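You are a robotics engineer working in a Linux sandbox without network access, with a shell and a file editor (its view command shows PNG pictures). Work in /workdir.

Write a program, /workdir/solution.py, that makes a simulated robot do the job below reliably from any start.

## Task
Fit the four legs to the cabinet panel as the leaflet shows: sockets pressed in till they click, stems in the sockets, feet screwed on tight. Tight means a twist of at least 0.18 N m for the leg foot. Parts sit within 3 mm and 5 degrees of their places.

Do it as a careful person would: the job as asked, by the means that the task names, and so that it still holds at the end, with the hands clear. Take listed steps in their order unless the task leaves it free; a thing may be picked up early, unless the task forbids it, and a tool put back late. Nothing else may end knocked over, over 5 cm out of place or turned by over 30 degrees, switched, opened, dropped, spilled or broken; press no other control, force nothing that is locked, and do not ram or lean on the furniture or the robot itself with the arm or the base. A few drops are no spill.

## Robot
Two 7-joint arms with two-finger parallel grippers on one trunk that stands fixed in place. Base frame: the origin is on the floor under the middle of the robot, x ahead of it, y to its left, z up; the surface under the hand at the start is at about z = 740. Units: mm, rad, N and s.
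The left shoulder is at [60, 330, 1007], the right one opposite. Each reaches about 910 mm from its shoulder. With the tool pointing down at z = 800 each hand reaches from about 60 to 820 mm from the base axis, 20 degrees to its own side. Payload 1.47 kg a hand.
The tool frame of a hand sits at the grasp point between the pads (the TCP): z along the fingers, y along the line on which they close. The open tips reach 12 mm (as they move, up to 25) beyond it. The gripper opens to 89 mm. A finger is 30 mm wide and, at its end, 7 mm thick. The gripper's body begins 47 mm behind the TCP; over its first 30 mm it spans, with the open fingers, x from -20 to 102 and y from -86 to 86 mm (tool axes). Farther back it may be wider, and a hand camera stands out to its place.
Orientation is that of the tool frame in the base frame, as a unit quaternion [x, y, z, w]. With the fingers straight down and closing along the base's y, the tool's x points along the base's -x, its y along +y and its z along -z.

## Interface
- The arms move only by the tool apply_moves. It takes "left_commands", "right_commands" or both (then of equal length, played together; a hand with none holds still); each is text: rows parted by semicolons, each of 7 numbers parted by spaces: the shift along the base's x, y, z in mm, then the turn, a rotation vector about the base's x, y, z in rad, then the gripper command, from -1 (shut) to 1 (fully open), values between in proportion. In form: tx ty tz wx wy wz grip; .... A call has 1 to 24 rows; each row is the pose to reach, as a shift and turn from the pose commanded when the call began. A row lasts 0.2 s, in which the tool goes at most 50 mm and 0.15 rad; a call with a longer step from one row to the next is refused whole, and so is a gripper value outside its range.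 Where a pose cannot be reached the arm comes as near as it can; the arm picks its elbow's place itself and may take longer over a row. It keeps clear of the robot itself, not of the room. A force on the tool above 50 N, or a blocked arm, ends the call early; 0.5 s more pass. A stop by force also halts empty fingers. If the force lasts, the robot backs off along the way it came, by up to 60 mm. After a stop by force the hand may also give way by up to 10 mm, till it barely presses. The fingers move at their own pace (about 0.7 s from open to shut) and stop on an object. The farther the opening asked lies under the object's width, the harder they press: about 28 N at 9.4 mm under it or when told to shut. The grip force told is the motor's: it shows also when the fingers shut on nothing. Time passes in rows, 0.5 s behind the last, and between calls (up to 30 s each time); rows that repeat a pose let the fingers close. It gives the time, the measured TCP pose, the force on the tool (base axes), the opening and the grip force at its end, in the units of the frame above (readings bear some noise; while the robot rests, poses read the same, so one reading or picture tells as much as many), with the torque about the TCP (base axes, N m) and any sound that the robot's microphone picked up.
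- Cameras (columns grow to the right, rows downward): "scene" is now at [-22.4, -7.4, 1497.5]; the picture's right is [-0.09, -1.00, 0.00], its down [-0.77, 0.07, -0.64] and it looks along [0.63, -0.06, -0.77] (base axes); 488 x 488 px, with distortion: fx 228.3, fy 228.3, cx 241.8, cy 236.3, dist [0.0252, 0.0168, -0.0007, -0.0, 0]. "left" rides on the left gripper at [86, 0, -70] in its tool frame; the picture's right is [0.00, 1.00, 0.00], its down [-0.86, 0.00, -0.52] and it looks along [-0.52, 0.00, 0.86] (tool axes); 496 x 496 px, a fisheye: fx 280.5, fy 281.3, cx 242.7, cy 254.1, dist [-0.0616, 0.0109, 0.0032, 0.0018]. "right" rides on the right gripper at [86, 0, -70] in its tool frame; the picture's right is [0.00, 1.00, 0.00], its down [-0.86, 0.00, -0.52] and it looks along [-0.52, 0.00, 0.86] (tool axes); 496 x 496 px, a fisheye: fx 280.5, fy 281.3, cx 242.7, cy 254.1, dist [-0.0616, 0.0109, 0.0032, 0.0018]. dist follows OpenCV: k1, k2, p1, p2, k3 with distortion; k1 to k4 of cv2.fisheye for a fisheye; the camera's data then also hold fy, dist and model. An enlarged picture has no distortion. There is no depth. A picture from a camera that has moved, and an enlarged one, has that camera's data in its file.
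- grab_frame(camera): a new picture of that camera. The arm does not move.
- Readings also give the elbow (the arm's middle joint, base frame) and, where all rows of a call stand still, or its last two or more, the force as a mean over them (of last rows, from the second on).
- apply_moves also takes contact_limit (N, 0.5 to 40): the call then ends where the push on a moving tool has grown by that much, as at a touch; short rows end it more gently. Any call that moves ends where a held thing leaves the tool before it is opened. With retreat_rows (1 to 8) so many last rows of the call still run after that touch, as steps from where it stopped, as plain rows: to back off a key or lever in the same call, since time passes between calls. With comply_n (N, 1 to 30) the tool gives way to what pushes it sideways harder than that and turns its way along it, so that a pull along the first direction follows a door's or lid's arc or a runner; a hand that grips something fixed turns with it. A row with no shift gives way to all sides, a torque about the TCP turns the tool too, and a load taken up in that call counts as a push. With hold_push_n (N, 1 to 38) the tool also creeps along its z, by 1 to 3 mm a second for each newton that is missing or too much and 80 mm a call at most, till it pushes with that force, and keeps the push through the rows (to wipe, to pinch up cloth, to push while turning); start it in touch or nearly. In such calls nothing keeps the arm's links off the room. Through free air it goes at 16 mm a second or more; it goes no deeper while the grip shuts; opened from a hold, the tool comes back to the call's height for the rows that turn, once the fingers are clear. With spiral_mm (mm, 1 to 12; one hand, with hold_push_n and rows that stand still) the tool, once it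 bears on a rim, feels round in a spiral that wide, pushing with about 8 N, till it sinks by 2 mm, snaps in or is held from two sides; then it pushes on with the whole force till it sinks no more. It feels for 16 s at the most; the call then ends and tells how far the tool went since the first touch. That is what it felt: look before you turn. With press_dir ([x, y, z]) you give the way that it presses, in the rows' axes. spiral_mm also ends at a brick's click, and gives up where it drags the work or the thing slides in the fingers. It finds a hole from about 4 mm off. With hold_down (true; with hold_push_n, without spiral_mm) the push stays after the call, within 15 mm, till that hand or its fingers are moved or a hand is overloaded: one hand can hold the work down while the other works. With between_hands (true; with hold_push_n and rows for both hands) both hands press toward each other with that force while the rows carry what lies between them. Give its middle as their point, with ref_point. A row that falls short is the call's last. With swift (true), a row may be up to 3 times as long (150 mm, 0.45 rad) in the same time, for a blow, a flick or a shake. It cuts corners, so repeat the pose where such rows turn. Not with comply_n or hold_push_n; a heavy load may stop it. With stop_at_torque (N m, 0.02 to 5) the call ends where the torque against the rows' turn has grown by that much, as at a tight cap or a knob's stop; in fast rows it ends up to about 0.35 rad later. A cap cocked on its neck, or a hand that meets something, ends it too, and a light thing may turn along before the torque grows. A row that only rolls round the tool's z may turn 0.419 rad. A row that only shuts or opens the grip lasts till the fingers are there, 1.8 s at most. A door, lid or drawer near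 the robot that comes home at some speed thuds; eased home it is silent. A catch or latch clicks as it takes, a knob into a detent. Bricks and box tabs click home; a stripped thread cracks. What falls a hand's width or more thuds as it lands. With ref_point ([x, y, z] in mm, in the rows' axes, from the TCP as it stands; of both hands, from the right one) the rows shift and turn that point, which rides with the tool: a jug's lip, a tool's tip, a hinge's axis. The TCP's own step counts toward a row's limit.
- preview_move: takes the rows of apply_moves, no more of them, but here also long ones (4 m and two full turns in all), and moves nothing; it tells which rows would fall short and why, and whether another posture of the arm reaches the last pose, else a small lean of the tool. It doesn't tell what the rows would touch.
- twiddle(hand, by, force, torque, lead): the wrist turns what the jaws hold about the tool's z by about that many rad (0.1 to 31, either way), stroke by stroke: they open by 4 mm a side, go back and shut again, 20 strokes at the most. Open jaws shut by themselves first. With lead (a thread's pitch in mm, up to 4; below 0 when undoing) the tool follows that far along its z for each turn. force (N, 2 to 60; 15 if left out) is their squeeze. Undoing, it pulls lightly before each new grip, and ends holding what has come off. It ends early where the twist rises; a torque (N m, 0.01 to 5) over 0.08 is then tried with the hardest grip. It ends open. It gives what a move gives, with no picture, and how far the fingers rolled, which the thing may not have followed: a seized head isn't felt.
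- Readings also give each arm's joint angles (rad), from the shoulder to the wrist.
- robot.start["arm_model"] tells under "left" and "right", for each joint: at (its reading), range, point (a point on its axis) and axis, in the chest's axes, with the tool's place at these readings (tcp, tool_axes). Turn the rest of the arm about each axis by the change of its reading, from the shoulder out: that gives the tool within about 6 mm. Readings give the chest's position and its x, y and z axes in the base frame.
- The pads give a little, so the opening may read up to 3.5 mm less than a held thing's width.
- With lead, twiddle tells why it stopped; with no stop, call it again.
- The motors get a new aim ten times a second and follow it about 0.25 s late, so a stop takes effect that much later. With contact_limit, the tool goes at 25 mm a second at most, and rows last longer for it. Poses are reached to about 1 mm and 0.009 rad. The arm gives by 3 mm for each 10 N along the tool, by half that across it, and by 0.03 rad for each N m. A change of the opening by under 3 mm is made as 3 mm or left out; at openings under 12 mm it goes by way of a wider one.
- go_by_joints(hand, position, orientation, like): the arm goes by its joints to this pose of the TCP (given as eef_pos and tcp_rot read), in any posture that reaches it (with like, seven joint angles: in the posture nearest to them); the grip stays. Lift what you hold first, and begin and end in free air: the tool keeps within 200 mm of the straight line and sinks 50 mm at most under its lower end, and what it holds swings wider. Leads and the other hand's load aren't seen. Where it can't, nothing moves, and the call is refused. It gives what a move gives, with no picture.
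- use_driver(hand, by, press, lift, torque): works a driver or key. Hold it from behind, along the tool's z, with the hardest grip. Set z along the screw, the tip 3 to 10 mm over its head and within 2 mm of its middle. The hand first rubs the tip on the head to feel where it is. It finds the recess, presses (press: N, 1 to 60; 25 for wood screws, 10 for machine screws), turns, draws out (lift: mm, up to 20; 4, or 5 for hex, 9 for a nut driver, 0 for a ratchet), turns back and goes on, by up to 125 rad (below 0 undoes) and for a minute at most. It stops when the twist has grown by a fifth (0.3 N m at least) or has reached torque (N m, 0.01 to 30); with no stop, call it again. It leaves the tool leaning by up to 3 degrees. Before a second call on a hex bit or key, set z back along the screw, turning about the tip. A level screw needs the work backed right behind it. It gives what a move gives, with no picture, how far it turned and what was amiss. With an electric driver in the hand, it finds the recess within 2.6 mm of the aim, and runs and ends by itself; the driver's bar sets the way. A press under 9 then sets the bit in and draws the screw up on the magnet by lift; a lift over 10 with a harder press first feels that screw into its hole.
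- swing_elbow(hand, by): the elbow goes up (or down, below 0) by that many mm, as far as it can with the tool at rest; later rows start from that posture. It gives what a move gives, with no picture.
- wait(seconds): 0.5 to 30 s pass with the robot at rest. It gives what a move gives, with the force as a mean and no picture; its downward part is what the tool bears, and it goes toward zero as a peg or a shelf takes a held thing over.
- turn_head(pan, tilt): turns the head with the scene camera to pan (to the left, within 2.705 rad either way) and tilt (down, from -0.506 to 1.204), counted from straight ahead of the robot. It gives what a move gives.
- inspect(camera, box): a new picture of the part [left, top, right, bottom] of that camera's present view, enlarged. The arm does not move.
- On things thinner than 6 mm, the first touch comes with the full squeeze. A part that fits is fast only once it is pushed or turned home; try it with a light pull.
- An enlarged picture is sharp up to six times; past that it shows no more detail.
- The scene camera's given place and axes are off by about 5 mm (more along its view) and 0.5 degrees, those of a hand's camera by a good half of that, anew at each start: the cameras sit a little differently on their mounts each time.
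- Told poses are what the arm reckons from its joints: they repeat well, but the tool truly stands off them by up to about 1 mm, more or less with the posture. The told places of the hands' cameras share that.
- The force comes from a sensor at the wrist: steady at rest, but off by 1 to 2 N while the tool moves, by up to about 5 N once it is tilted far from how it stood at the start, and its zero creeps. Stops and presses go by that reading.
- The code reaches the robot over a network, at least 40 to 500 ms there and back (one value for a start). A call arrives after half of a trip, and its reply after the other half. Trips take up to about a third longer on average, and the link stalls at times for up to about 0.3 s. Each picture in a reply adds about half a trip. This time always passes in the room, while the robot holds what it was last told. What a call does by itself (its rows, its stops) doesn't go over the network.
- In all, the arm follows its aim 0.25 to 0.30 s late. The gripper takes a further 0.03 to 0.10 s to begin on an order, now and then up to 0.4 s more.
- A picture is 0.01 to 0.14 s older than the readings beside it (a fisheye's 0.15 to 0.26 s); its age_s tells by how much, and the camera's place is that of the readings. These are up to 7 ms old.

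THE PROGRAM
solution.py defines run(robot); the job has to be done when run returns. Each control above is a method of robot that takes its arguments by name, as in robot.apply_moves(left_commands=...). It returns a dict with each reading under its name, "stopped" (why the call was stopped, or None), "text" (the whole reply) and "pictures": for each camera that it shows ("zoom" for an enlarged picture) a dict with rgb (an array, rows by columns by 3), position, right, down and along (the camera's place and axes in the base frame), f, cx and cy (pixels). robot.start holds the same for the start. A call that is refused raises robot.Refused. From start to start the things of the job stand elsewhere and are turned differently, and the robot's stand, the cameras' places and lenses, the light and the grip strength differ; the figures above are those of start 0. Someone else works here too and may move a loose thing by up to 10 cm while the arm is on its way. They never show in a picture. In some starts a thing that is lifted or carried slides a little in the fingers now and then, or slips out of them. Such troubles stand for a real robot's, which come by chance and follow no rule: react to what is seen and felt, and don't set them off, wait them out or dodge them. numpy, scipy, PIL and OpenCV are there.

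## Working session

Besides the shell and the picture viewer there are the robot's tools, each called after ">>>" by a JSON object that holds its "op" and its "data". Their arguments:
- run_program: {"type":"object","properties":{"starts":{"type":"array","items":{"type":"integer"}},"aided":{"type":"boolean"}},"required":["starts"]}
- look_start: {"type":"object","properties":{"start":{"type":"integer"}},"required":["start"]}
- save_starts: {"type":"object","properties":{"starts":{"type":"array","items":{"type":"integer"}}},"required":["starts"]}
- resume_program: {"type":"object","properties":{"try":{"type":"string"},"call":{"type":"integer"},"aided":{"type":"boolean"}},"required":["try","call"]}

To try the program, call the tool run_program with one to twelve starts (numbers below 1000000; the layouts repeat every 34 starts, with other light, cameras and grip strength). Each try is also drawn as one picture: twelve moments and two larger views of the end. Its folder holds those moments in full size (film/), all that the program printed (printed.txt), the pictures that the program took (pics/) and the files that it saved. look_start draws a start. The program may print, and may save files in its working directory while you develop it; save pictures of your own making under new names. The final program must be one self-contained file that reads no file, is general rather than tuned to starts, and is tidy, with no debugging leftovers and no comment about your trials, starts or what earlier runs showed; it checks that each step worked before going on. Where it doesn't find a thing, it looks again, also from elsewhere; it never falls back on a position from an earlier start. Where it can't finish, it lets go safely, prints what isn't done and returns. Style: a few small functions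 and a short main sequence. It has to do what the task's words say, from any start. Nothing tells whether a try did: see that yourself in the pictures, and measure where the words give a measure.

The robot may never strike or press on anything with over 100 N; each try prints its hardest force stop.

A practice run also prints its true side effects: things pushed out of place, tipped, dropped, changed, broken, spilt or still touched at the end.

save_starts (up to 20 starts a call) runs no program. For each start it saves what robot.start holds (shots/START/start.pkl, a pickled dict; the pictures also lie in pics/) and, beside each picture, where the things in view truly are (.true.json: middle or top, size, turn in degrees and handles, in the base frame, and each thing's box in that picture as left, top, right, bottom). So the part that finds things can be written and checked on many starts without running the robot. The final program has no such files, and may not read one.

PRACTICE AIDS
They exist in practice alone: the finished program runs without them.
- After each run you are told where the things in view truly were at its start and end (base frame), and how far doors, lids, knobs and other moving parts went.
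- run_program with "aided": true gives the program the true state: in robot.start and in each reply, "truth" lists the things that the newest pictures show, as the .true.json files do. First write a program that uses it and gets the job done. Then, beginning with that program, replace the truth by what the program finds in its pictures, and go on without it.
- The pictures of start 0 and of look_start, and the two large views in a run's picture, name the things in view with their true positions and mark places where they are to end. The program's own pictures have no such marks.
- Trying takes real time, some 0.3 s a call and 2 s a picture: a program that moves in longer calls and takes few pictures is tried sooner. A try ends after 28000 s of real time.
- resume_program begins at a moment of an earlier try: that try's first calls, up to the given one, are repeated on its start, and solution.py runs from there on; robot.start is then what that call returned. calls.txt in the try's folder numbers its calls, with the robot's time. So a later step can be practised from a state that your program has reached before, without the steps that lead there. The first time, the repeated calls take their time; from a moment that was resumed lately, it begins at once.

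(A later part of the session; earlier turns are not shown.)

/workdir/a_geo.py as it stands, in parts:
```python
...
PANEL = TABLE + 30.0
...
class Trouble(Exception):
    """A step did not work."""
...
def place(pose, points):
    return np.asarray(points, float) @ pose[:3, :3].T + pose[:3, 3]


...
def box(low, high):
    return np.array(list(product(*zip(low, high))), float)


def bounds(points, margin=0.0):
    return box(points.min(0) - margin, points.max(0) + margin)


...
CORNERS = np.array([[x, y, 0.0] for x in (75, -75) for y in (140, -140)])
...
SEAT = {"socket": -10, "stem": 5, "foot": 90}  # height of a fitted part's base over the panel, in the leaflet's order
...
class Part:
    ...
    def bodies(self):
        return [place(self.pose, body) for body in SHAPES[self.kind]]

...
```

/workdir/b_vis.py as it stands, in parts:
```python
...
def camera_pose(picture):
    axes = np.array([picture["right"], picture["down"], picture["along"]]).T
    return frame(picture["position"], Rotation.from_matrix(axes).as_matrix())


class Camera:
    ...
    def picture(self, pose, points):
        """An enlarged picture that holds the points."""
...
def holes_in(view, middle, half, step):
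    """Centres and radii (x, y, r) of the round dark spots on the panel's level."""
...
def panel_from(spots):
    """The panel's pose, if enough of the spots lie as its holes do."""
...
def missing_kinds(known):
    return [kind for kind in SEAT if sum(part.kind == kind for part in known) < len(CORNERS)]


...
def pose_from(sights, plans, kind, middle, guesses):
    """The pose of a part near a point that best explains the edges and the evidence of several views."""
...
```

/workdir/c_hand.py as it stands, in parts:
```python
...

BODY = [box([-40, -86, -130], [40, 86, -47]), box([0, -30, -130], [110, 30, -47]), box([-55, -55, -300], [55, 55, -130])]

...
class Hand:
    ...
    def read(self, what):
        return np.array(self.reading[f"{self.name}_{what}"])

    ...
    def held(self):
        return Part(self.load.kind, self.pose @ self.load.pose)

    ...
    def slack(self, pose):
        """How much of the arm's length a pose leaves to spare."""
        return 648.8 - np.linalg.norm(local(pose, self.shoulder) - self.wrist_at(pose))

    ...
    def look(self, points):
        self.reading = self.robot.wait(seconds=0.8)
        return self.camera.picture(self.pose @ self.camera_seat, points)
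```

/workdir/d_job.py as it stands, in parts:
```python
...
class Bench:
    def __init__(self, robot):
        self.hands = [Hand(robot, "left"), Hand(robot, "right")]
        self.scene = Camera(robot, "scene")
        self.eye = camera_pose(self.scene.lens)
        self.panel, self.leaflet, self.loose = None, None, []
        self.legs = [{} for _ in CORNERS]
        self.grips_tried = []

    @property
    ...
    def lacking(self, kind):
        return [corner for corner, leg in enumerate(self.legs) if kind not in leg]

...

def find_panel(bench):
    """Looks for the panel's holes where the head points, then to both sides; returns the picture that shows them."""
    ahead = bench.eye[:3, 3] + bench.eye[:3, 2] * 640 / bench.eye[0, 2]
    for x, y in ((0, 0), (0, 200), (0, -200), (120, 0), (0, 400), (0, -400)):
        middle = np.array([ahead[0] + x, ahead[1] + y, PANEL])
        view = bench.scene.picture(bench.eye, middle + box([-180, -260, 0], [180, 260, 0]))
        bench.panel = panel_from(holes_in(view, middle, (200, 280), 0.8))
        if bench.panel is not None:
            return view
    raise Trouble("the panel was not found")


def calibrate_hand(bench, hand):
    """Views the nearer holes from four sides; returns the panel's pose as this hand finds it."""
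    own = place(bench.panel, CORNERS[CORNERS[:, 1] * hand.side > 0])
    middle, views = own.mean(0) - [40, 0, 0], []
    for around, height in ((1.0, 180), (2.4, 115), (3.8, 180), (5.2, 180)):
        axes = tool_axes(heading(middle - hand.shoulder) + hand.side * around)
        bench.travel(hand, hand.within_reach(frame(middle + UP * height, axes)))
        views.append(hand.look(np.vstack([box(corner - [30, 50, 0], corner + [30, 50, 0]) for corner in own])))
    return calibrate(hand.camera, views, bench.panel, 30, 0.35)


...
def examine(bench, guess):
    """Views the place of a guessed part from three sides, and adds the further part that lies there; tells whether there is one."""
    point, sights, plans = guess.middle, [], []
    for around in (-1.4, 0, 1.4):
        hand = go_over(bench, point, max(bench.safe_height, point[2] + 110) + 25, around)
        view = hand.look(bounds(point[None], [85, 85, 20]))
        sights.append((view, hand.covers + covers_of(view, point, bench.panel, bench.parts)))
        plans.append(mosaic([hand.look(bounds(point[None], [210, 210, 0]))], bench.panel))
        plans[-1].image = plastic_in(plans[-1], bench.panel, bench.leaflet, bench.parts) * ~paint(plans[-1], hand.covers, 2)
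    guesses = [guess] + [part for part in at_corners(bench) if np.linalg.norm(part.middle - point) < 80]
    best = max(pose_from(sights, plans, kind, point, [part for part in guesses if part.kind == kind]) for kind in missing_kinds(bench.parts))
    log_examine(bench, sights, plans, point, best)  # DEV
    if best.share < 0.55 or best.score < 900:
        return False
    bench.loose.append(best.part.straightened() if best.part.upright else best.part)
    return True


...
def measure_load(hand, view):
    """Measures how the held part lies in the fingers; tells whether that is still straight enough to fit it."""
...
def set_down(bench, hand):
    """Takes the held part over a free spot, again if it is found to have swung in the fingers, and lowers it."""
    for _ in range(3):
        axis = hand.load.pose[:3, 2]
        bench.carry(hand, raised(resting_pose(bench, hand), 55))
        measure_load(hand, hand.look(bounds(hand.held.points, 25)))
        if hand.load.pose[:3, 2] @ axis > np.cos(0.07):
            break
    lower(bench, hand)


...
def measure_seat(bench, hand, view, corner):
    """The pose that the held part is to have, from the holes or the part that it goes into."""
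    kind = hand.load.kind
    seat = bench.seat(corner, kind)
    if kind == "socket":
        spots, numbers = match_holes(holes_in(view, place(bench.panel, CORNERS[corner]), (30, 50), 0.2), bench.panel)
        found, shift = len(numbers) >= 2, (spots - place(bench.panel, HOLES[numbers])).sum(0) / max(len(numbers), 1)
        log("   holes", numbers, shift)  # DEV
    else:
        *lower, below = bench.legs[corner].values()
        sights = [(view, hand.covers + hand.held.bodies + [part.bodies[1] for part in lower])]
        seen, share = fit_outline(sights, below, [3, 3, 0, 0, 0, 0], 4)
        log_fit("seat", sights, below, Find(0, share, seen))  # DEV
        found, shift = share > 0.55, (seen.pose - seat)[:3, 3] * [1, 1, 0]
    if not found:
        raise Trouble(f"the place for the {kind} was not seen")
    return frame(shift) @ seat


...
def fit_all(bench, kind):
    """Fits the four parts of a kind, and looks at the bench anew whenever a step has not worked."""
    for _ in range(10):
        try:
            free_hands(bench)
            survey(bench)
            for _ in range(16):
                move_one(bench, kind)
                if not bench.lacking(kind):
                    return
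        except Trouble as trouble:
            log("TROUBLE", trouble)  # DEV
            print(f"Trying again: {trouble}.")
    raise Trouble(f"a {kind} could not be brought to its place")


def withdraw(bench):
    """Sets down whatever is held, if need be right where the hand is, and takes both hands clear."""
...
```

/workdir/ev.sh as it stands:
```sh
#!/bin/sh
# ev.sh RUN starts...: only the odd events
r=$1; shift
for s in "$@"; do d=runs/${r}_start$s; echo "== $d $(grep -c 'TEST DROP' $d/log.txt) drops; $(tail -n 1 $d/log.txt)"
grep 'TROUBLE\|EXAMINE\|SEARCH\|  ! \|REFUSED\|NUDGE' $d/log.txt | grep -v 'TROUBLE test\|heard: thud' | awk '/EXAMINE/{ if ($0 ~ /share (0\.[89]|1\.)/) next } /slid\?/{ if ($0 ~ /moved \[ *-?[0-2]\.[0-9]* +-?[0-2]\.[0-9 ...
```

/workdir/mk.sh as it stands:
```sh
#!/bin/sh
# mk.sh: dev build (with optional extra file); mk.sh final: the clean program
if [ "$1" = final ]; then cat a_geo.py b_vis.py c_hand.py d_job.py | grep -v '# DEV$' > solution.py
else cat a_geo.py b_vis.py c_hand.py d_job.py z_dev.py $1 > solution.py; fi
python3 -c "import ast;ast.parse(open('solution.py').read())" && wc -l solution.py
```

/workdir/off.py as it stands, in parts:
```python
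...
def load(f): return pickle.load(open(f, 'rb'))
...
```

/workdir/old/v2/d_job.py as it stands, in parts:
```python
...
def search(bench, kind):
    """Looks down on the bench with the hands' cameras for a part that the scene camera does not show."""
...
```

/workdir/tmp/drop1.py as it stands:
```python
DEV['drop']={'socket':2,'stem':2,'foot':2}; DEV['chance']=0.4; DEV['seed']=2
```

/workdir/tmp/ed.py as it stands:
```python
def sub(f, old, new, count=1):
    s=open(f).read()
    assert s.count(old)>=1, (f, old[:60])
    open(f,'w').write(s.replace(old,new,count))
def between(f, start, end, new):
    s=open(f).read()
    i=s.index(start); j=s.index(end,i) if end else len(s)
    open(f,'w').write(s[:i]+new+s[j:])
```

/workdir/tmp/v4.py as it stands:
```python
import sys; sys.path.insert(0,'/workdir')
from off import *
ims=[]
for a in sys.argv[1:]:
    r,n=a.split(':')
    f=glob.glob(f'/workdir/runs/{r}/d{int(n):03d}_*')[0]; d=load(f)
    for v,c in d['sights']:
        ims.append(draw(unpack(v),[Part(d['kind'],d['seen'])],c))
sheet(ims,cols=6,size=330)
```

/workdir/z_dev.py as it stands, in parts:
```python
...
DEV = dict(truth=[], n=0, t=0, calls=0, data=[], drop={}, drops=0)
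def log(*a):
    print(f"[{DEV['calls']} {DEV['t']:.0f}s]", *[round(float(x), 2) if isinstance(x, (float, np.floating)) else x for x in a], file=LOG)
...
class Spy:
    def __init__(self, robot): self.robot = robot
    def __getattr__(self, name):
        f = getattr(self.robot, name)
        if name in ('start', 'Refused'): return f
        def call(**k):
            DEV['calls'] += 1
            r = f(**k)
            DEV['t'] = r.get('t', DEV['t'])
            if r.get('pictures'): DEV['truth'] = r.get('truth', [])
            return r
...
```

```bash
cd /workdir && for d in runs/023*; do echo "$d snaps $(grep -c 'snap' $d/log.txt) $(tail -n1 $d/log.txt) lowered: $(grep 'lowered to' $d/log.txt | awk '{print $NF}' | tr '\n' ' ') home: $(grep 'home?' $d/log.txt | sed 's/.*moved \[\([^]]*\)\].*share \([0-9.]*\).*/\1 \2/' | awk '{printf "%s/%s ", $3,$4}')"; done; ./ev.sh 023 34 35 36 37 38 39 40 41 42 43 44 45; grep -n -B3 -A14 'tighten' runs/023_start37/log.txt | head -48 | cut -c1-250
```

```text
runs/023_start34 snaps 4 [526 1109s] END 1081 s real fitted 12 lowered: -0.78 -0.62 0.57  home: -0.1/0.99 0.1/0.98 0.1/0.99 -0./1.00 0.9/0.93 0.7/0.96 0.9/0.94 0.9/0.96 0.6/0.99 1./1.00 1.2/1.00 0.9/0.96 
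runs/023_start35 snaps 4 [492 1019s] END 1013 s real fitted 12 lowered: -0.15 0.39 -1.36 0.11  home: -0.1/1.00 -0.1/1.00 -0.2/1.00 0.3/0.99 0.7/0.97 0.5/0.94 0.6/0.90 0.4/0.91 0.8/0.99 1.3/0.88 0.6/0.96 0.8/0.98 
runs/023_start36 snaps 4 [458 908s] END 919 s real fitted 12 lowered: -0.64 -0.21  home: -0.2/1.00 -0.4/1.00 -0./1.00 0.4/1.00 0.2/0.90 0.4/0.96 0.5/0.96 0.4/0.98 0.9/0.99 1./1.00 0.8/0.92 0.6/1.00 
runs/023_start37 snaps 4 [476 1006s] END 990 s real fitted 12 lowered: -0.36 0.25 0.34  home: -0.3/1.00 0./1.00 0.3/1.00 -0.3/0.99 -0./0.96 0.4/0.93 0.4/0.95 0.8/0.96 0.7/1.00 1./1.00 0.7/0.98 1.1/1.00 
runs/023_start38 snaps 4 [520 1162s] END 1116 s real fitted 12 lowered: -1.75 0.04 -0.85 -0.7  home: -0.2/1.00 -0.1/0.99 -0.2/0.99 -0.3/1.00 0.7/0.96 0.5/0.92 0.2/0.94 0.4/0.98 0.9/0.99 1./1.00 0.7/1.00 1.5/0.95 
runs/023_start39 snaps 4 [462 948s] END 937 s real fitted 12 lowered: 0.5 0.17  home: -0.1/0.99 0.2/0.99 0.4/0.99 -0.1/0.98 0.4/0.95 0.7/0.92 1./0.96 0.2/0.96 0.7/0.99 1.4/0.96 1.2/0.99 1./0.96 
runs/023_start40 snaps 4 [559 1153s] END 1120 s real fitted 12 lowered: 0.11 0.2 -0.26  home: 0.1/0.98 0.1/1.00 -0.1/1.00 -0.1/0.99 0.3/0.90 0.3/0.92 1.2/0.92 1./0.95 0.7/0.99 1.1/0.98 0.7/0.98 1.1/0.97 
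runs/023_start41 snaps 4 [519 1118s] END 1066 s real fitted 12 lowered: -0.26 -0.76 -0.3 -1.08  home: -0./0.96 0./0.95 -0.2/1.00 0.4/1.00 0.2/0.89 0.4/0.91 0.5/0.88 0.6/0.87 1.2/0.99 1./0.99 1.2/0.99 1.1/1.00 
runs/023_start42 snaps 4 [501 1191s] END 1152 s real fitted 12 lowered: -0.88 0.38 0.12 -0.36 -0.34  home: -0.1/1.00 -0.2/1.00 -0.1/1.00 0./1.00 0.7/0.99 0.6/0.96 0.3/0.96 0.3/0.94 0.8/0.99 0.4/0.97 0.5/0.98 0.5/0.94 
runs/023_start43 snaps 4 [500 1011s] END 998 s real fitted 12 lowered: -0.29 0.04 0.1  home: -0.4/0.99 -0.1/0.99 -0.3/0.99 -0.2/1.00 0.7/0.88 0.6/0.89 0.5/0.94 0.4/0.93 0.4/0.99 0.9/0.98 0.9/0.96 0.8/0.94 
runs/023_start44 snaps 4 [460 1070s] END 1034 s real fitted 12 lowered: -0.89 0.27  home: 0.5/0.99 -0.3/0.94 -0.3/0.99 -0.5/0.99 0.9/0.95 0.8/0.94 0.8/0.79 0.5/0.92 1.8/0.80 0.5/1.00 0.7/1.00 0.5/0.97 
runs/023_start45 snaps 4 [440 980s] END 982 s real fitted 12 lowered: -0.65  home: 0.2/1.00 0.1/0.99 0.2/0.99 0.3/1.00 -0.1/0.87 -0.1/0.88 0.4/0.88 0.6/0.89 1.1/1.00 0.6/1.00 0.6/1.00 0.5/0.98 
== runs/023_start34 0 drops; [526 1109s] END 1081 s real fitted 12
[63 129s] TROUBLE the grip missed the socket
== runs/023_start35 0 drops; [492 1019s] END 1013 s real fitted 12
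[236 460s]   ! slid? 34 stem [ 610.9 -115.7  868.2] moved [-4.3 -6.  -6.7] tilt 8.7 share 0.92 score 4.4 err [-5.1 -6.7 -1.8] true tilt 0
== runs/023_start36 0 drops; [458 908s] END 919 s real fitted 12
== runs/023_start37 0 drops; [476 1006s] END 990 s real fitted 12
== runs/023_start38 0 drops; [520 1162s] END 1116 s real fitted 12
[219 460s]   ! slid? 32 stem [607.6 -13.3 841.1] moved [ -7.1  -3.8 -34. ] tilt 0.5 share 0.98 score 10.5 err [-0.4  0.7  0.1] true tilt 0
[257 534s] TROUBLE the grip missed the foot
== runs/023_start39 0 drops; [462 948s] END 937 s real fitted 12
== runs/023_start40 0 drops; [559 1153s] END 1120 s real fitted 12
[130 265s] TROUBLE the grip missed the socket
[484 998s]   ! play 23  l [591.8, 59.4, 832.4] ypr [116.    0.2  -0.4] roll 0.58 F [-0.3, 0.8, 0.1] M [-0.09, -0.01, 0.02] gap 0.0 22.0 ['stopped in row 10 (left hand): the he
[484 998s] TROUBLE the left hand was stopped: stopped in row 10 (left hand): the held thing left the tool; the commanded pose is now the measured one
== runs/023_start41 0 drops; [519 1118s] END 1066 s real fitted 12
[44 94s] TROUBLE the grip missed the socket
== runs/023_start42 0 drops; [501 1191s] END 1152 s real fitted 12
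[235 524s]   ! slid? 33 stem [615.9 -11.1 854.5] moved [  1.4  -0.9 -20.5] tilt 2.4 share 0.97 score 7.8 err [-1.1 -1.1  0.5] true tilt 3
[459 1082s]   ! slid? 57 foot [538.4 189.5 930.7] moved [-0.8 -0.2 -9.6] tilt 0.7 share 0.98 score 10.4 err [ 0.4 -0.5  0.7] true tilt 0
== runs/023_start43 0 drops; [500 1011s] END 998 s real fitted 12
[87 163s] TROUBLE the grip missed the socket
[281 541s]   ! slid? 38 stem [540.7 239.5 881.7] moved [  0.   -0.4 -13.2] tilt 9.0 share 0.74 score 5.6 err [  0.7  -0.5 -13.3] true tilt 1
== runs/023_start44 0 drops; [460 1070s] END 1034 s real fitted 12
== runs/023_start45 0 drops; [440 980s] END 982 s real fitted 12
173-[305 631s]   . play 22 {'hold_push_n': 4, 'stop_at_torque': 0.11} l [690.0, 189.3, 887.1] ypr [28.7  0.1 -0.4] roll 2.26 F [-0.2, -0.4, 4.0] M [-0.05, -0.15, 0.05] gap 51.6 27.9 
174-[306 632s]   . play 4 {'hold_push_n': 1, 'comply_n': 1.5} l [689.6, 189.5, 887.1] ypr [28.6  0.  -0.6] roll 2.26 F [0.3, -0.5, 1.9] M [-0.06, -0.1, 0.0] gap 51.6 27.9 
175-[310 641s]   . play 22 {'hold_push_n': 4, 'stop_at_torque': 0.11} l [690.0, 190.2, 885.2] ypr [-147.8    0.     0. ] roll -0.74 F [1.5, 0.3, -0.1] M [-0.06, 0.02, -0.26] gap 51.6 28.0 ['stopped in row 10 (left hand): the torque grew by the amount
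176:[311 642s]   . tighten l [690.0, 190.7, 885.2] ypr [-149.3   -0.3    0.4] roll -0.71 F [-0.2, 0.7, -0.4] M [-0.07, -0.03, 0.0] gap 51.6 28.2 
177:[312 643s]   . tighten l [689.9, 190.8, 884.9] ypr [-151.3   -0.3    0.4] roll -0.68 F [0.0, 0.4, -0.6] M [-0.08, 0.0, 0.01] gap 51.6 27.7 
178:[313 644s]   . tighten l [690.1, 190.8, 884.9] ypr [-153.2   -0.2    0.4] roll -0.65 F [0.8, 0.2, -0.7] M [-0.02, -0.02, 0.08] gap 51.6 27.5 
179:[314 645s]   . tighten l [690.2, 190.4, 884.9] ypr [-154.8   -0.2    0.2] roll -0.63 F [1.3, -0.4, -0.7] M [0.04, 0.05, 0.27] gap 51.6 28.4 
180-[314 645s]    proud -3.08
181-[318 649s]    home? 42 foot [689.7 189.7 875.7] moved [ 0.1 -0.5  0.7] tilt 0.0 share 1.00 score 12.5 err [-0.3 -0.3  0.7] true tilt 0
182-[318 649s] MOVE left foot [444.8 -99.8 755. ] fit
183-[322 660s]    loose 43 foot [ 445.1 -100.2  755. ] moved [ 0.3 -0.4  0. ] tilt 0.0 share 0.92 score 11.2 err [ 0.1 -0.2  0. ] true tilt 0
184-[322 660s]    grip lean 0 slope -0 pitch -0 roll 2.3 gap 52/74 slack 147 tips at [ 0. -0.  6.]
185-[324 666s]   . play 7 {'contact_limit': 8} l [446.0, -99.9, 768.5] ypr [-1.  0.  0.] roll 2.03 F [0.0, 0.3, -0.5] M [-0.06, -0.01, 0.01] gap 74.0 0.1 
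186-[326 668s]   . gripped l [444.7, -100.0, 767.6] ypr [-1.  -0.1  0. ] roll 2.02 F [-0.2, 0.5, -0.5] M [-0.09, -0.02, 0.01] gap 51.1 27.9 
187-[330 678s]    held 44 foot [540.2 189.5 940.7] moved [ 0.2 -0.3  0.2] tilt 0.3 share 0.99 score 10.6 err [ 0.2 -0.5  0.7] true tilt 1
188-[330 678s]    seat 45 stem [539.2 190.1 825. ] moved [-0.8  0.2 -0. ] tilt 0.0 share 1.00 score 0.0 err [ 0.2  0.1 -0. ] true tilt 0
189-[332 681s]   . play 3 {'contact_limit': 8} l [539.5, 190.0, 904.7] ypr [163.7  -0.1   0.2] roll -0.01 F [-0.5, 0.3, -0.6] M [-0.05, -0.08, 0.01] gap 51.1 28.1 
190-[333 682s]   . lined up l [539.3, 190.3, 905.7] ypr [163.7  -0.1   0.2] roll -0.01 F [-0.5, 0.5, -0.6] M [-0.08, -0.06, 0.01] gap 51.1 27.8 
191-[334 686s]   . play 13 {'hold_push_n': 5, 'comply_n': 1.5} l [540.5, 189.7, 900.1] ypr [163.7  -0.2   0. ] roll -0.01 F [-0.5, -0.3, 5.0] M [-0.09, -0.04, 0.01] gap 51.1 28.0 
192-[334 686s]    started 12.71
193-[335 689s]   . play 11 {'hold_push_n': 4, 'stop_at_torque': 0.11} l [539.7, 189.9, 898.7] ypr [13.9 -0.4 -0.3] roll 2.56 F [0.5, -0.4, 2.5] M [-0.1, -0.02, 0.05] gap 51.1 27.5 
--
201-[355 749s]   . play 23 {'hold_push_n': 4, 'stop_at_torque': 0.11} l [538.8, 189.8, 886.9] ypr [15.2 -0.3  0.2] roll 2.52 F [-1.4, 0.8, 2.4] M [-0.02, 0.02, 0.05] gap 51.6 27.6 
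202-[356 750s]   . play 4 {'hold_push_n': 1, 'comply_n': 1.5} l [538.9, 190.1, 886.9] ypr [15.2 -0.2  0.1] roll 2.52 F [-0.8, -1.0, 1.6] M [-0.17, -0.04, 0.05] gap 51.6 27.5 
203-[360 758s]   . play 23 {'hold_push_n': 4, 'stop_at_torque': 0.11} l [539.5, 190.8, 886.1] ypr [-79.5  -0.1   0.6] roll -2.04 F [-0.5, 0.5, -0.6] M [-0.1, -0.06, 0.01] gap 51.6 28.2 ['stopped in row 4 (left hand): the torque grew by the amount ask
204:[361 759s]   . tighten l [539.6, 191.0, 886.1] ypr [-81.2  -0.    0.6] roll -2.00 F [-0.5, 0.5, -0.7] M [-0.09, -0.07, 0.02] gap 51.6 27.4 
205:[362 760s]   . tighten l [539.8, 190.9, 886.1] ypr [-83.1  -0.1   0.6] roll -1.97 F [-0.1, 0.0, -0.9] M [-0.1, -0.09, 0.17] gap 51.6 27.7 
206:[363 761s]   . tighten l [539.8, 190.9, 886.1] ypr [-85.1  -0.1   0.6] roll -1.94 F [-0.1, 0.1, -0.7] M [-0.09, -0.05, 0.24] gap 51.6 27.5 
207:[364 762s]   . tighten l [539.9, 190.9, 886.1] ypr [-86.8  -0.1   0.6] roll -1.91 F [-0.1, 0.2, -0.8] M [-0.09, -0.04, 0.26] gap 51.6 28.0 
208:[365 763s]   . tighten l [539.9, 190.9, 886.1] ypr [-89.   -0.1   0.6] roll -1.87 F [-0.3, 0.3, -0.9] M [-0.09, -0.07, 0.29] gap 51.6 27.5 
209-[365 763s]    proud -1.28
210-[369 767s]    home? 46 foot [540.2 189.9 876. ] moved [ 1.  -0.2  1. ] tilt 0.0 share 1.00 score 13.7 err [ 0.2 -0.1  1. ] true tilt 0
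211-[369 767s] MOVE right foot [ 596.9 -248.8  755. ] fit
212-[375 782s]    loose 47 foot [ 596.9 -248.6  755. ] moved [0.  0.3 0. ] tilt 0.0 share 0.99 score 11.3 err [-0.1 -0.6  0. ] true tilt 0
213-[375 782s]    grip lean 0 slope 0 pitch -0 roll -0.1 gap 52/74 slack 182 tips at [0. 0. 6.]
214-[377 788s]   . play 7 {'contact_limit': 8} r [596.7, -248.6, 767.5] ypr [-165.6   -0.     0.2] roll -0.10 F [0.0, 0.1, -0.2] M [0.0, 0.01, 0.0] gap 73.6 0.1 
215-[379 791s]   . gripped r [596.8, -249.2, 768.8] ypr [-165.1   -0.3   -0.4] roll -0.12 F [-0.3, 0.2, -0.4] M [-0.01, -0.04, 0.01] gap 51.6 28.2 
216-[382 798s]    held 48 foot [689.6 -90.6 940.1] moved [ 0.3 -0.6  0. ] tilt 0.6 share 0.99 score 10.6 err [0.6 0.4 0.1] true tilt 1
217-[382 798s]    seat 49 stem [689.8 -89.8 825. ] moved [ 0. -0. -0.] tilt 0.0 share 0.98 score 0.0 err [-0.2  0.2 -0. ] true tilt 0
218-[384 801s]   . play 3 {'contact_limit': 8} r [688.6, -89.6, 907.9] ypr [-158.9    0.2    0. ] roll 0.02 F [-0.2, 0.1, -0.8] M [0.0, -0.01, 0.0] gap 51.6 28.3 
219-[385 802s]   . lined up r [689.7, -89.8, 906.5] ypr [-159.4   -0.3   -0.2] roll 0.02 F [-0.2, 0.2, -0.7] M [0.0, -0.02, 0.0] gap 51.6 28.3 
220-[386 806s]   . play 13 {'hold_push_n': 5, 'comply_n': 1.5} r [689.8, -89.6, 901.0] ypr [-159.4   -0.1   -0.4] roll 0.02 F [-0.5, -0.5, 4.6] M [0.02, 0.04, 0.0] gap 51.6 28.2 
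221-[386 806s]    started 12.22
222-[387 809s]   . play 11 {'hold_push_n': 4, 'stop_at_torque': 0.11} r [689.9, -90.7, 900.0] ypr [53.2 -0.5  0.2] roll 2.44 F [0.0, -0.6, 2.9] M [-0.16, -0.1, 0.01] gap 51.6 27.9 
--
230-[407 866s]   . play 22 {'hold_push_n': 4, 'stop_at_torque': 0.11} r [689.7, -90.1, 887.1] ypr [61.7 -0.1  1. ] roll 2.30 F [-0.1, -1.1, 3.2] M [-0.02, -0.1, 0.05] gap 51.1 28.0 
231-[408 868s]   . play 4 {'hold_push_n': 1, 'comply_n': 1.5} r [689.2, -90.1, 887.1] ypr [62.3 -0.2  0.8] roll 2.29 F [1.0, -0.3, 1.6] M [0.0, -0.17, 0.0] gap 51.1 27.9 
232-[412 877s]   . play 22 {'hold_push_n': 4, 'stop_at_torque': 0.11} r [691.2, -89.2, 885.6] ypr [-99.7   0.8  -0.2] roll -0.95 F [-1.7, 0.5, 0.1] M [-0.01, -0.17, -0.22] gap 51.1 27.7 ['stopped in row 9 (right hand): the torque grew by the amount a
```

```bash
cd /workdir && python3 - <<'EOF'
import glob,re,numpy as np
R={}
for f in glob.glob('runs/02[0-3]*/log.txt'):
    for l in open(f):
        m=re.search(r'home\? \d+ (\w+) \[.*?\] moved \[(.*?)\] tilt \S+ share (\S+).*?err \[(.*?)\]',l)
        if m: R.setdefault(m[1],[]).append((float(m[2].split()[2]),float(m[3]),float(m[4].split()[2]),f[5:-8]))
for k,v in R.items():
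    z=np.array([a[0] for a in v]); s=np.array([a[1] for a in v])
    print(k,len(v),'z mean %.2f sd %.2f'%(np.median(z),z.std()),'sorted ends',np.sort(z)[:3],np.sort(z)[-6:],'low shares',np.sort(s)[:6])
    print([a for a in v if abs(a[0])>1.7 or a[1]<0.7])
# final twist
T=[]
for f in glob.glob('runs/02[0-3]*/log.txt'):
    L=open(f).read().split('\n')
    for i,l in enumerate(L):
        if 'tighten' in l and 'tighten' not in L[i+1] and 'proud' in L[i+1]: T.append(float(re.search(r'M \[(.*?)\]',l)[1].split(',')[2]))
print(len(T),np.percentile(T,[0,5,50,95,100]))
EOF
sed -n '/slid? 34/,+8p' runs/023_start35/log.txt | cut -c1-220; grep -B3 'slid? 34' runs/023_start35/log.txt | cut -c1-220; python3 tmp/v4.py 023_start35:33 023_start35:34 023_start43:37 023_start43:38 023_start38:32 023_start42:33
```

```text
socket 162 z mean -0.10 sd 0.23 sorted ends [-0.6 -0.6 -0.6] [0.4 0.4 0.4 0.4 0.4 0.5] low shares [0.94 0.94 0.95 0.96 0.96 0.96]
[]
stem 142 z mean 0.50 sd 0.28 sorted ends [-0.1 -0.1  0. ] [1.  1.1 1.2 1.2 1.2 1.5] low shares [0.75 0.78 0.79 0.81 0.83 0.85]
[]
foot 124 z mean 0.80 sd 0.28 sorted ends [0.2 0.2 0.3] [1.3 1.4 1.4 1.5 1.5 1.8] low shares [0.72 0.8  0.88 0.9  0.92 0.93]
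[(1.8, 0.8, 0.8, '023_start44')]
124 [0.22   0.2415 0.27   0.3    0.32  ]
[236 460s]   ! slid? 34 stem [ 610.9 -115.7  868.2] moved [-4.3 -6.  -6.7] tilt 8.7 share 0.92 score 4.4 err [-5.1 -6.7 -1.8] true tilt 0
[239 471s]    held 35 stem [615.7 -88.7 875.8] moved [0.3 0.8 0.6] tilt 1.9 share 0.88 score 3.8 err [-0.3 -6.7 -2.2] true tilt 9
[240 476s]   . play 24 {'contact_limit': 2.5} r [616.2, -88.8, 854.9] ypr [-90.2  34.5  -0.2] roll -1.58 F [1.0, 0.2, -0.8] M [0.0, 0.14, 0.12] gap 33.3 27.4 
[241 478s]   . play 17 {'contact_limit': 2.5} r [616.9, -89.2, 846.4] ypr [-90.2  34.5  -0.2] roll -1.59 F [0.7, -0.2, 0.1] M [0.02, 0.12, 0.1] gap 33.3 27.2 ['stopped in row 7 (right hand): the force on the tool changed
[241 478s]    lowered to -1.36
[243 482s] MOVE right stem [616.  -88.4 820. ] fit
[248 488s]    loose 36 stem [616.6 -74.2 820. ] moved [ 0.6 14.3  0. ] tilt 0.0 share 0.96 score 7.4 err [-0.4 -0.2  0. ] true tilt 0
[248 488s]    grip lean 0 slope -0 pitch -0 roll 0.1 gap 34/56 slack 106 tips at [-0.  0. 46.]
[250 494s]   . play 7 {'contact_limit': 8} r [616.7, -75.1, 840.5] ypr [-161.     0.2   -0.2] roll 0.09 F [0.5, 0.4, -0.4] M [-0.07, 0.08, 0.02] gap 56.1 0.0 
[230 448s]   . play 7 {'contact_limit': 8} r [871.8, -338.8, 810.6] ypr [175.9  25.3   0.3] roll 0.10 F [0.3, 0.3, -0.3] M [-0.06, 0.01, -0.01] gap 56.1 0.1 
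[232 451s]   . gripped r [871.2, -339.6, 810.9] ypr [175.7  25.8  -0.2] roll 0.09 F [0.5, 0.6, -0.6] M [-0.1, 0.02, -0.03] gap 33.7 27.8 
[236 460s]    held 33 stem [ 615.8 -109.3  874.1] moved [ 0.6  0.5 -0.7] tilt 0.1 share 0.57 score 1.0 err [-0.2 -0.3  4.1] true tilt 0
[236 460s]   ! slid? 34 stem [ 610.9 -115.7  868.2] moved [-4.3 -6.  -6.7] tilt 8.7 share 0.92 score 4.4 err [-5.1 -6.7 -1.8] true tilt 0
```

View /workdir/tmp/m.png

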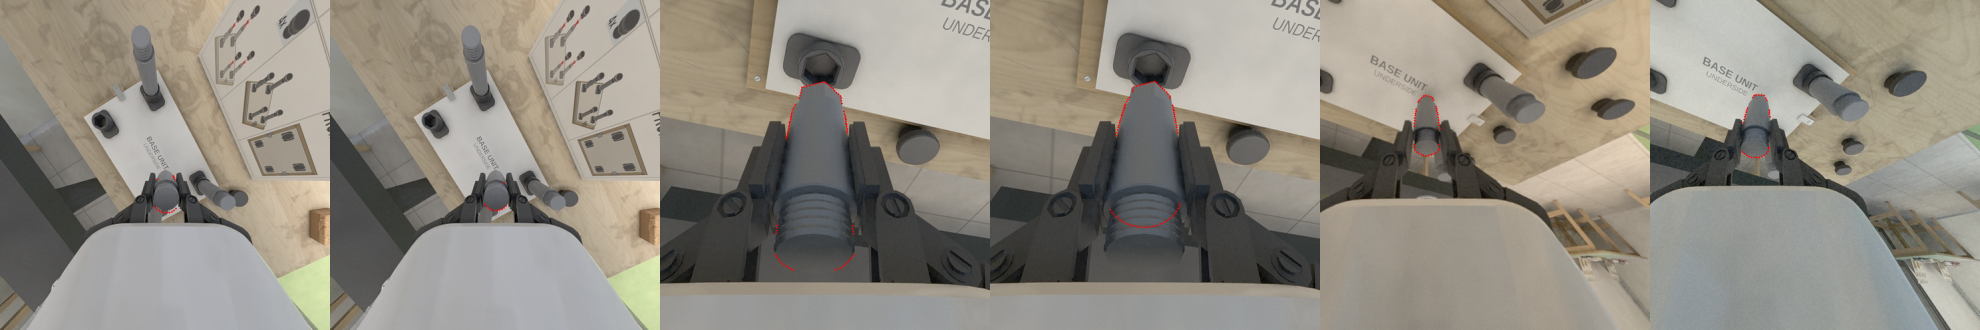

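```bash
cd /workdir && python3 - <<'EOF'
import pickle,glob
d=pickle.load(open(sorted(glob.glob('shots/*/start.pkl'))[0],'rb'))
print([k for k in d]); print(d.get('head pan, tilt')); print({k:(v if k!='rgb' else v.shape) for k,v in d['pictures']['scene'].items()})
for f in sorted(glob.glob('shots/*/start.pkl'),key=lambda f:int(f.split('/')[1])):
    d=pickle.load(open(f,'rb')); print(f.split('/')[1],d['head pan, tilt'],d['chest position'],end=' | ')
EOF
mkdir -p old/v4 && cp a_geo.py b_vis.py c_hand.py d_job.py z_dev.py old/v4/
```

```text
['stopped', 'text', 't', 'left_eef_pos', 'left_tcp_rot', 'left_contact_force', 'left_moment', 'left_finger_gap', 'left_grip_force', 'left_joint angles', 'left_elbow', 'right_eef_pos', 'right_tcp_rot', 'right_contact_force', 'right_moment', 'right_finger_gap', 'right_grip_force', 'right_joint angles', 'right_elbow', 'chest position', 'chest axes', 'head pan, tilt', 'pictures', 'arm_model']
[-0.093, 0.881]
{'position': array([ -22.4,   -7.4, 1497.5]), 'right': array([-0.0918, -0.9958,  0.    ]), 'down': array([-0.7679,  0.0708, -0.6367]), 'along': array([ 0.634 , -0.0585, -0.7711]), 'f': 228.3, 'cx': 241.8, 'cy': 236.3, 'fy': 228.3, 'dist': array([ 0.0252,  0.0168, -0.0007, -0.    ,  0.    ]), 'model': 'radial', 'age_s': 0.02, 'rgb': (488, 488, 3)}
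0 [-0.093, 0.881] [0.0, 0.1, 1007.1] | 1 [-0.087, 0.869] [0.0, 0.1, 1007.0] | 2 [-0.059, 0.935] [0.1, 0.0, 1007.1] | 3 [-0.052, 0.906] [0.0, 0.1, 1007.2] | 4 [-0.024, 0.784] [0.0, -0.0, 1007.2] | 5 [0.12, 0.916] [-0.1, 0.0, 1007.1] | 6 [0.089, 0.922] [-0.0, 0.0, 1006.9] | 7 [-0.07, 0.773] [0.0, 0.0, 1007.1] | 8 [-0.023, 0.88] [-0.1, 0.1, 1007.1] | 9 [0.024, 0.949] [0.0, 0.1, 1006.9] | 10 [0.278, 0.901] [-0.1, -0.0, 1006.9] | 11 [0.017, 0.897] [-0.0, 0.1, 1007.1] | 12 [-0.068, 0.848] [-0.1, -0.0, 1007.0] | 13 [0.065, 0.899] [0.0, -0.0, 1007.1] | 14 [0.049, 0.927] [-0.2, 0.2, 1007.2] | 15 [0.12, 0.929] [-0.0, -0.1, 1007.0] | 16 [-0.115, 0.728] [-0.1, -0.1, 1007.0] | 17 [0.103, 0.944] [0.0, 0.1, 1007.0] | 18 [0.061, 0.845] [-0.1, 0.0, 1007.1] | 19 [0.281, 0.829] [-0.1, -0.1, 1006.9] | 
```

```bash
cd /workdir && cat > tmp/e1.py <<'EOF'
exec(open('tmp/ed.py').read())
f='d_job.py'
sub(f, '''        self.hands = [Hand(robot, "left"), Hand(robot, "right")]
        self.scene = Camera(robot, "scene")
        self.eye = camera_pose(self.scene.lens)
        self.panel, self.leaflet, self.loose = None, None, []
        self.legs = [{} for _ in CORNERS]
        self.grips_tried = []
''', '''        self.robot = robot
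        self.hands = [Hand(robot, "left"), Hand(robot, "right")]
        self.scene = Camera(robot, "scene")
        self.eye = self.panel = None  # the poses of the scene camera and of the panel
        self.leaflet = None
        self.loose = []
        self.legs = [{} for _ in CORNERS]  # the parts fitted at each corner, by kind
        self.grips_tried = []
''')
between(f, 'def find_panel', 'def calibrate_hand', '''def find_panel(bench):
    """Looks for the panel's holes round where the head points, then with the head turned; returns the picture that shows them."""
    pan, tilt = bench.robot.start["head pan, tilt"]
    for turned in (0, 0.4, -0.4):
        bench.robot.turn_head(pan=pan + turned, tilt=tilt)
        bench.eye = camera_pose(bench.robot.grab_frame(camera="scene")["pictures"]["scene"])
        ahead = bench.eye[:3, 3] + bench.eye[:3, 2] * ARM_LENGTH / bench.eye[0, 2]
        for x, y in ((0, 0), (0, 200), (0, -200), (120, 0), (-120, 0)):
            middle = np.array([ahead[0] + x, ahead[1] + y, PANEL])
            view = bench.scene.picture(bench.eye, middle + box([-180, -260, 0], [180, 260, 0]))
            bench.panel = panel_from(holes_in(view, middle, (200, 280), 0.8))
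            if turned == 0 and DEV.get("blind"): bench.panel = None  # DEV
            if bench.panel is not None:
                return view
    raise Trouble("the panel was not found")


''')
sub(f, '''    best = max(pose_from(sights, plans, kind, point, [part for part in guesses if part.kind == kind]) for kind in missing_kinds(bench.parts))
''', '''    kinds = {guess.kind, *missing_kinds(bench.parts)}
    best = max(pose_from(sights, plans, kind, point, [part for part in guesses if part.kind == kind]) for kind in kinds)
''')
sub(f, '''        measure_load(hand, hand.look(bounds(hand.held.points, 25)))
''', '''        room = [place(hand.pose, hand.load.points + slide) for slide in box([-15, -8, -4], [15, 8, 45])]
        measure_load(hand, hand.look(np.vstack(room)))
''')
sub(f, '''        *lower, below = bench.legs[corner].values()
        sights = [(view, hand.covers + hand.held.bodies + [part.bodies[1] for part in lower])]''', '''        *deeper, below = bench.legs[corner].values()
        sights = [(view, hand.covers + hand.held.bodies + [part.bodies[1] for part in deeper])]''')
sub(f, '''    except Trouble as trouble:
        print(f"Not done: {trouble}. Still to fit:", ", ".join(f"{len(bench.lacking(kind))} x {kind}" for kind in SEAT))
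    withdraw(bench)
''', '''    except Trouble as trouble:
        print(f"Not done: {trouble}. Still to fit:", ", ".join(f"{len(bench.lacking(kind))} x {kind}" for kind in SEAT))
    finally:
        withdraw(bench)
''')
f='c_hand.py'
sub(f, 'BODY = [', 'ARM_LENGTH = 648.8  # from the shoulder to the forearm\'s end\nBODY = [')
sub(f, 'return 648.8 - np', 'return ARM_LENGTH - np')
EOF
python3 tmp/e1.py && echo "DEV['blind']=True" > tmp/blind.py && cat tmp/drop1.py tmp/blind.py | sed 's/seed..=2/seed'"'"']=3/' > tmp/drop3.py && cat tmp/drop3.py && ./mk.sh tmp/blind.py
```

```text
DEV['drop']={'socket':2,'stem':2,'foot':2}; DEV['chance']=0.4; DEV['seed']=3
DEV['blind']=True
1416 solution.py
```

>>> {"op": "run_program", "data": {"starts": [46,47,48,49], "aided": true}}

```text
start 46: the program ran to its end; ended at 1013 s after 517 calls; force stops 0; side effects: none; picture: runs/024_start46/film.png
truly, at the start (base frame, mm): leg stem middle [714.0, -393.0, 790.0], turned 12.0 degrees; leg stem middle [490.0, -424.0, 790.0], turned -87.0 degrees; leg stem middle [770.0, -459.0, 790.0], turned -105.0 degrees; leg stem middle [648.0, -292.0, 790.0], turned -41.0 degrees; leg socket middle [485.0, 224.0, 757.0], turned 32.0 degrees; leg foot middle [450.0, -240.0, 755.0], turned 99.0 degrees; leg socket middle [521.0, 392.0, 757.0], turned 149.0 degrees; leg foot middle [555.0, -537.0, 755.0], turned -177.0 degrees; leg socket middle [671.0, 294.0, 757.0], turned 93.0 degrees; leg foot middle [870.0, -305.0, 755.0], turned -119.0 degrees; leg socket middle [595.0, 259.0, 757.0], turned 87.0 degrees; leg foot middle [589.0, -402.0, 755.0], turned 145.0 degrees
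truly, at the end (base frame, mm): leg stem middle [540.0, -190.0, 825.0], turned 27.0 degrees; leg stem middle [540.0, 90.0, 825.0], turned -33.0 degrees; leg stem middle [690.0, 90.0, 825.0], turned -33.0 degrees; leg stem middle [690.0, -190.0, 825.0], turned -33.0 degrees; leg socket middle [690.0, -190.0, 778.0], turned -90.0 degrees; leg foot middle [690.0, 90.0, 875.0], turned 86.0 degrees; leg socket middle [540.0, -190.0, 778.0], turned 90.0 degrees; leg foot middle [540.0, -190.0, 875.0], turned -141.0 degrees; leg socket middle [540.0, 90.0, 778.0], turned 90.0 degrees; leg foot middle [540.0, 90.0, 875.0], turned -159.0 degrees; leg socket middle [690.0, 90.0, 778.0], turned 90.0 degrees; leg foot middle [690.0, -190.0, 875.0], turned 165.0 degrees
Trying again: the left hand was stopped: stopped in row 7 (left hand): the force on the tool changed by as much as was asked; the commanded pose now lies on the row's line, as far along as the tool got.

start 47: the program ran to its end; ended at 1132 s after 533 calls; force stops 0; side effects: none; picture: runs/024_start47/film.png
truly, at the start (base frame, mm): leg stem middle [614.0, -232.0, 790.0], turned 86.0 degrees; leg stem middle [566.0, -349.0, 790.0], turned -66.0 degrees; leg stem middle [476.0, -315.0, 790.0], turned -177.0 degrees; leg stem middle [707.0, -287.0, 790.0], turned 109.0 degrees; leg socket middle [591.0, 300.0, 757.0], turned -168.0 degrees; leg foot middle [543.0, -461.0, 755.0], turned 166.0 degrees; leg socket middle [605.0, 404.0, 757.0], turned 122.0 degrees; leg foot middle [456.0, -191.0, 755.0], turned 69.0 degrees; leg socket middle [488.0, 515.0, 757.0], turned 166.0 degrees; leg foot middle [436.0, -72.0, 755.0], turned 75.0 degrees; leg socket middle [713.0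, 290.0, 757.0], turned 150.0 degrees; leg foot middle [847.0, -441.0, 755.0], turned 132.0 degrees
truly, at the end (base frame, mm): leg stem middle [690.0, -140.0, 825.0], turned 87.0 degrees; leg stem middle [690.0, 140.0, 825.0], turned -33.0 degrees; leg stem middle [540.0, 140.0, 825.0], turned -153.0 degrees; leg stem middle [541.0, -139.0, 825.0], turned 147.0 degrees; leg socket middle [540.0, 140.0, 778.0], turned -90.0 degrees; leg foot middle [690.0, -140.0, 875.0], turned -156.0 degrees; leg socket middle [540.0, -140.0, 778.0], turned 90.0 degrees; leg foot middle [539.0, 140.0, 875.0], turned 56.0 degrees; leg socket middle [690.0, -140.0, 778.0], turned 90.0 degrees; leg foot middle [690.0, 140.0, 875.0], turned 66.0 degrees; leg socket middle [690.0, 140.0, 778.0], turned 90.0 degrees; leg foot middle [541.0, -139.0, 876.0], turned -154.0 degrees
Trying again: the place for the socket was not seen.
Trying again: the grip missed the socket.

start 48: the program ran to its end; ended at 1200 s after 550 calls; force stops 0; side effects: none; picture: runs/024_start48/film.png
truly, at the start (base frame, mm): leg stem middle [645.0, -181.0, 790.0], turned -76.0 degrees; leg stem middle [654.0, -390.0, 790.0], turned 5.0 degrees; leg stem middle [724.0, -448.0, 790.0], turned 145.0 degrees; leg stem middle [755.0, -266.0, 790.0], turned -142.0 degrees; leg socket middle [454.0, 431.0, 757.0], turned -155.0 degrees; leg foot middle [493.0, -340.0, 755.0], turned -99.0 degrees; leg socket middle [673.0, 415.0, 757.0], turned -132.0 degrees; leg foot middle [661.0, -313.0, 755.0], turned -7.0 degrees; leg socket middle [576.0, 355.0, 757.0], turned 117.0 degrees; leg foot middle [554.0, -239.0, 755.0], turned 121.0 degrees; leg socket middle [636.0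, 525.0, 757.0], turned 45.0 degrees; leg foot middle [465.0, -225.0, 755.0], turned -92.0 degrees
truly, at the end (base frame, mm): leg stem middle [690.0, -90.0, 825.0], turned -93.0 degrees; leg stem middle [690.0, 190.0, 825.0], turned 87.0 degrees; leg stem middle [540.0, 190.0, 825.0], turned -153.0 degrees; leg stem middle [540.0, -90.0, 825.0], turned -153.0 degrees; leg socket middle [540.0, -90.0, 778.0], turned -90.0 degrees; leg foot middle [540.0, 190.0, 875.0], turned -108.0 degrees; leg socket middle [540.0, 190.0, 778.0], turned -90.0 degrees; leg foot middle [540.0, -90.0, 875.0], turned 28.0 degrees; leg socket middle [690.0, 190.0, 778.0], turned 90.0 degrees; leg foot middle [690.0, -90.0, 875.0], turned 132.0 degrees; leg socket middle [690.0, -90.0, 778.0], turned -90.0 degrees; leg foot middle [690.0, 190.0, 875.0], turned -39.0 degrees
Trying again: the grip missed the socket.

start 49: the program ran to its end; ended at 1273 s after 529 calls; force stops 0; side effects: none; picture: runs/024_start49/film.png
truly, at the start (base frame, mm): leg stem middle [519.0, -286.0, 790.0], turned -59.0 degrees; leg stem middle [457.0, -274.0, 790.0], turned 161.0 degrees; leg stem middle [524.0, -148.0, 790.0], turned 72.0 degrees; leg stem middle [591.0, -172.0, 790.0], turned 22.0 degrees; leg socket middle [443.0, 227.0, 757.0], turned -137.0 degrees; leg foot middle [431.0, -17.0, 755.0], turned 75.0 degrees; leg socket middle [552.0, 457.0, 757.0], turned -36.0 degrees; leg foot middle [832.0, -142.0, 755.0], turned -29.0 degrees; leg socket middle [651.0, 572.0, 757.0], turned -14.0 degrees; leg foot middle [720.0, -192.0, 755.0], turned -57.0 degrees; leg socket middle [666.0, 444.0, 757.0], turned -169.0 degrees; leg foot middle [445.0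, -155.0, 755.0], turned -130.0 degrees
truly, at the end (base frame, mm): leg stem middle [690.0, 10.0, 825.0], turned -33.0 degrees; leg stem middle [540.0, 290.0, 825.0], turned -153.0 degrees; leg stem middle [690.0, 290.0, 825.0], turned 87.0 degrees; leg stem middle [540.0, 10.0, 825.0], turned 28.0 degrees; leg socket middle [540.0, 10.0, 778.0], turned 90.0 degrees; leg foot middle [690.0, 290.0, 875.0], turned 95.0 degrees; leg socket middle [690.0, 290.0, 778.0], turned -90.0 degrees; leg foot middle [690.0, 10.0, 875.0], turned 32.0 degrees; leg socket middle [690.0, 10.0, 778.0], turned -90.0 degrees; leg foot middle [540.0, 10.0, 875.0], turned -32.0 degrees; leg socket middle [540.0, 290.0, 778.0], turned -90.0 degrees; leg foot middle [540.0, 290.0, 875.0], turned -80.0 degrees
Trying again: the grip missed the foot.
```

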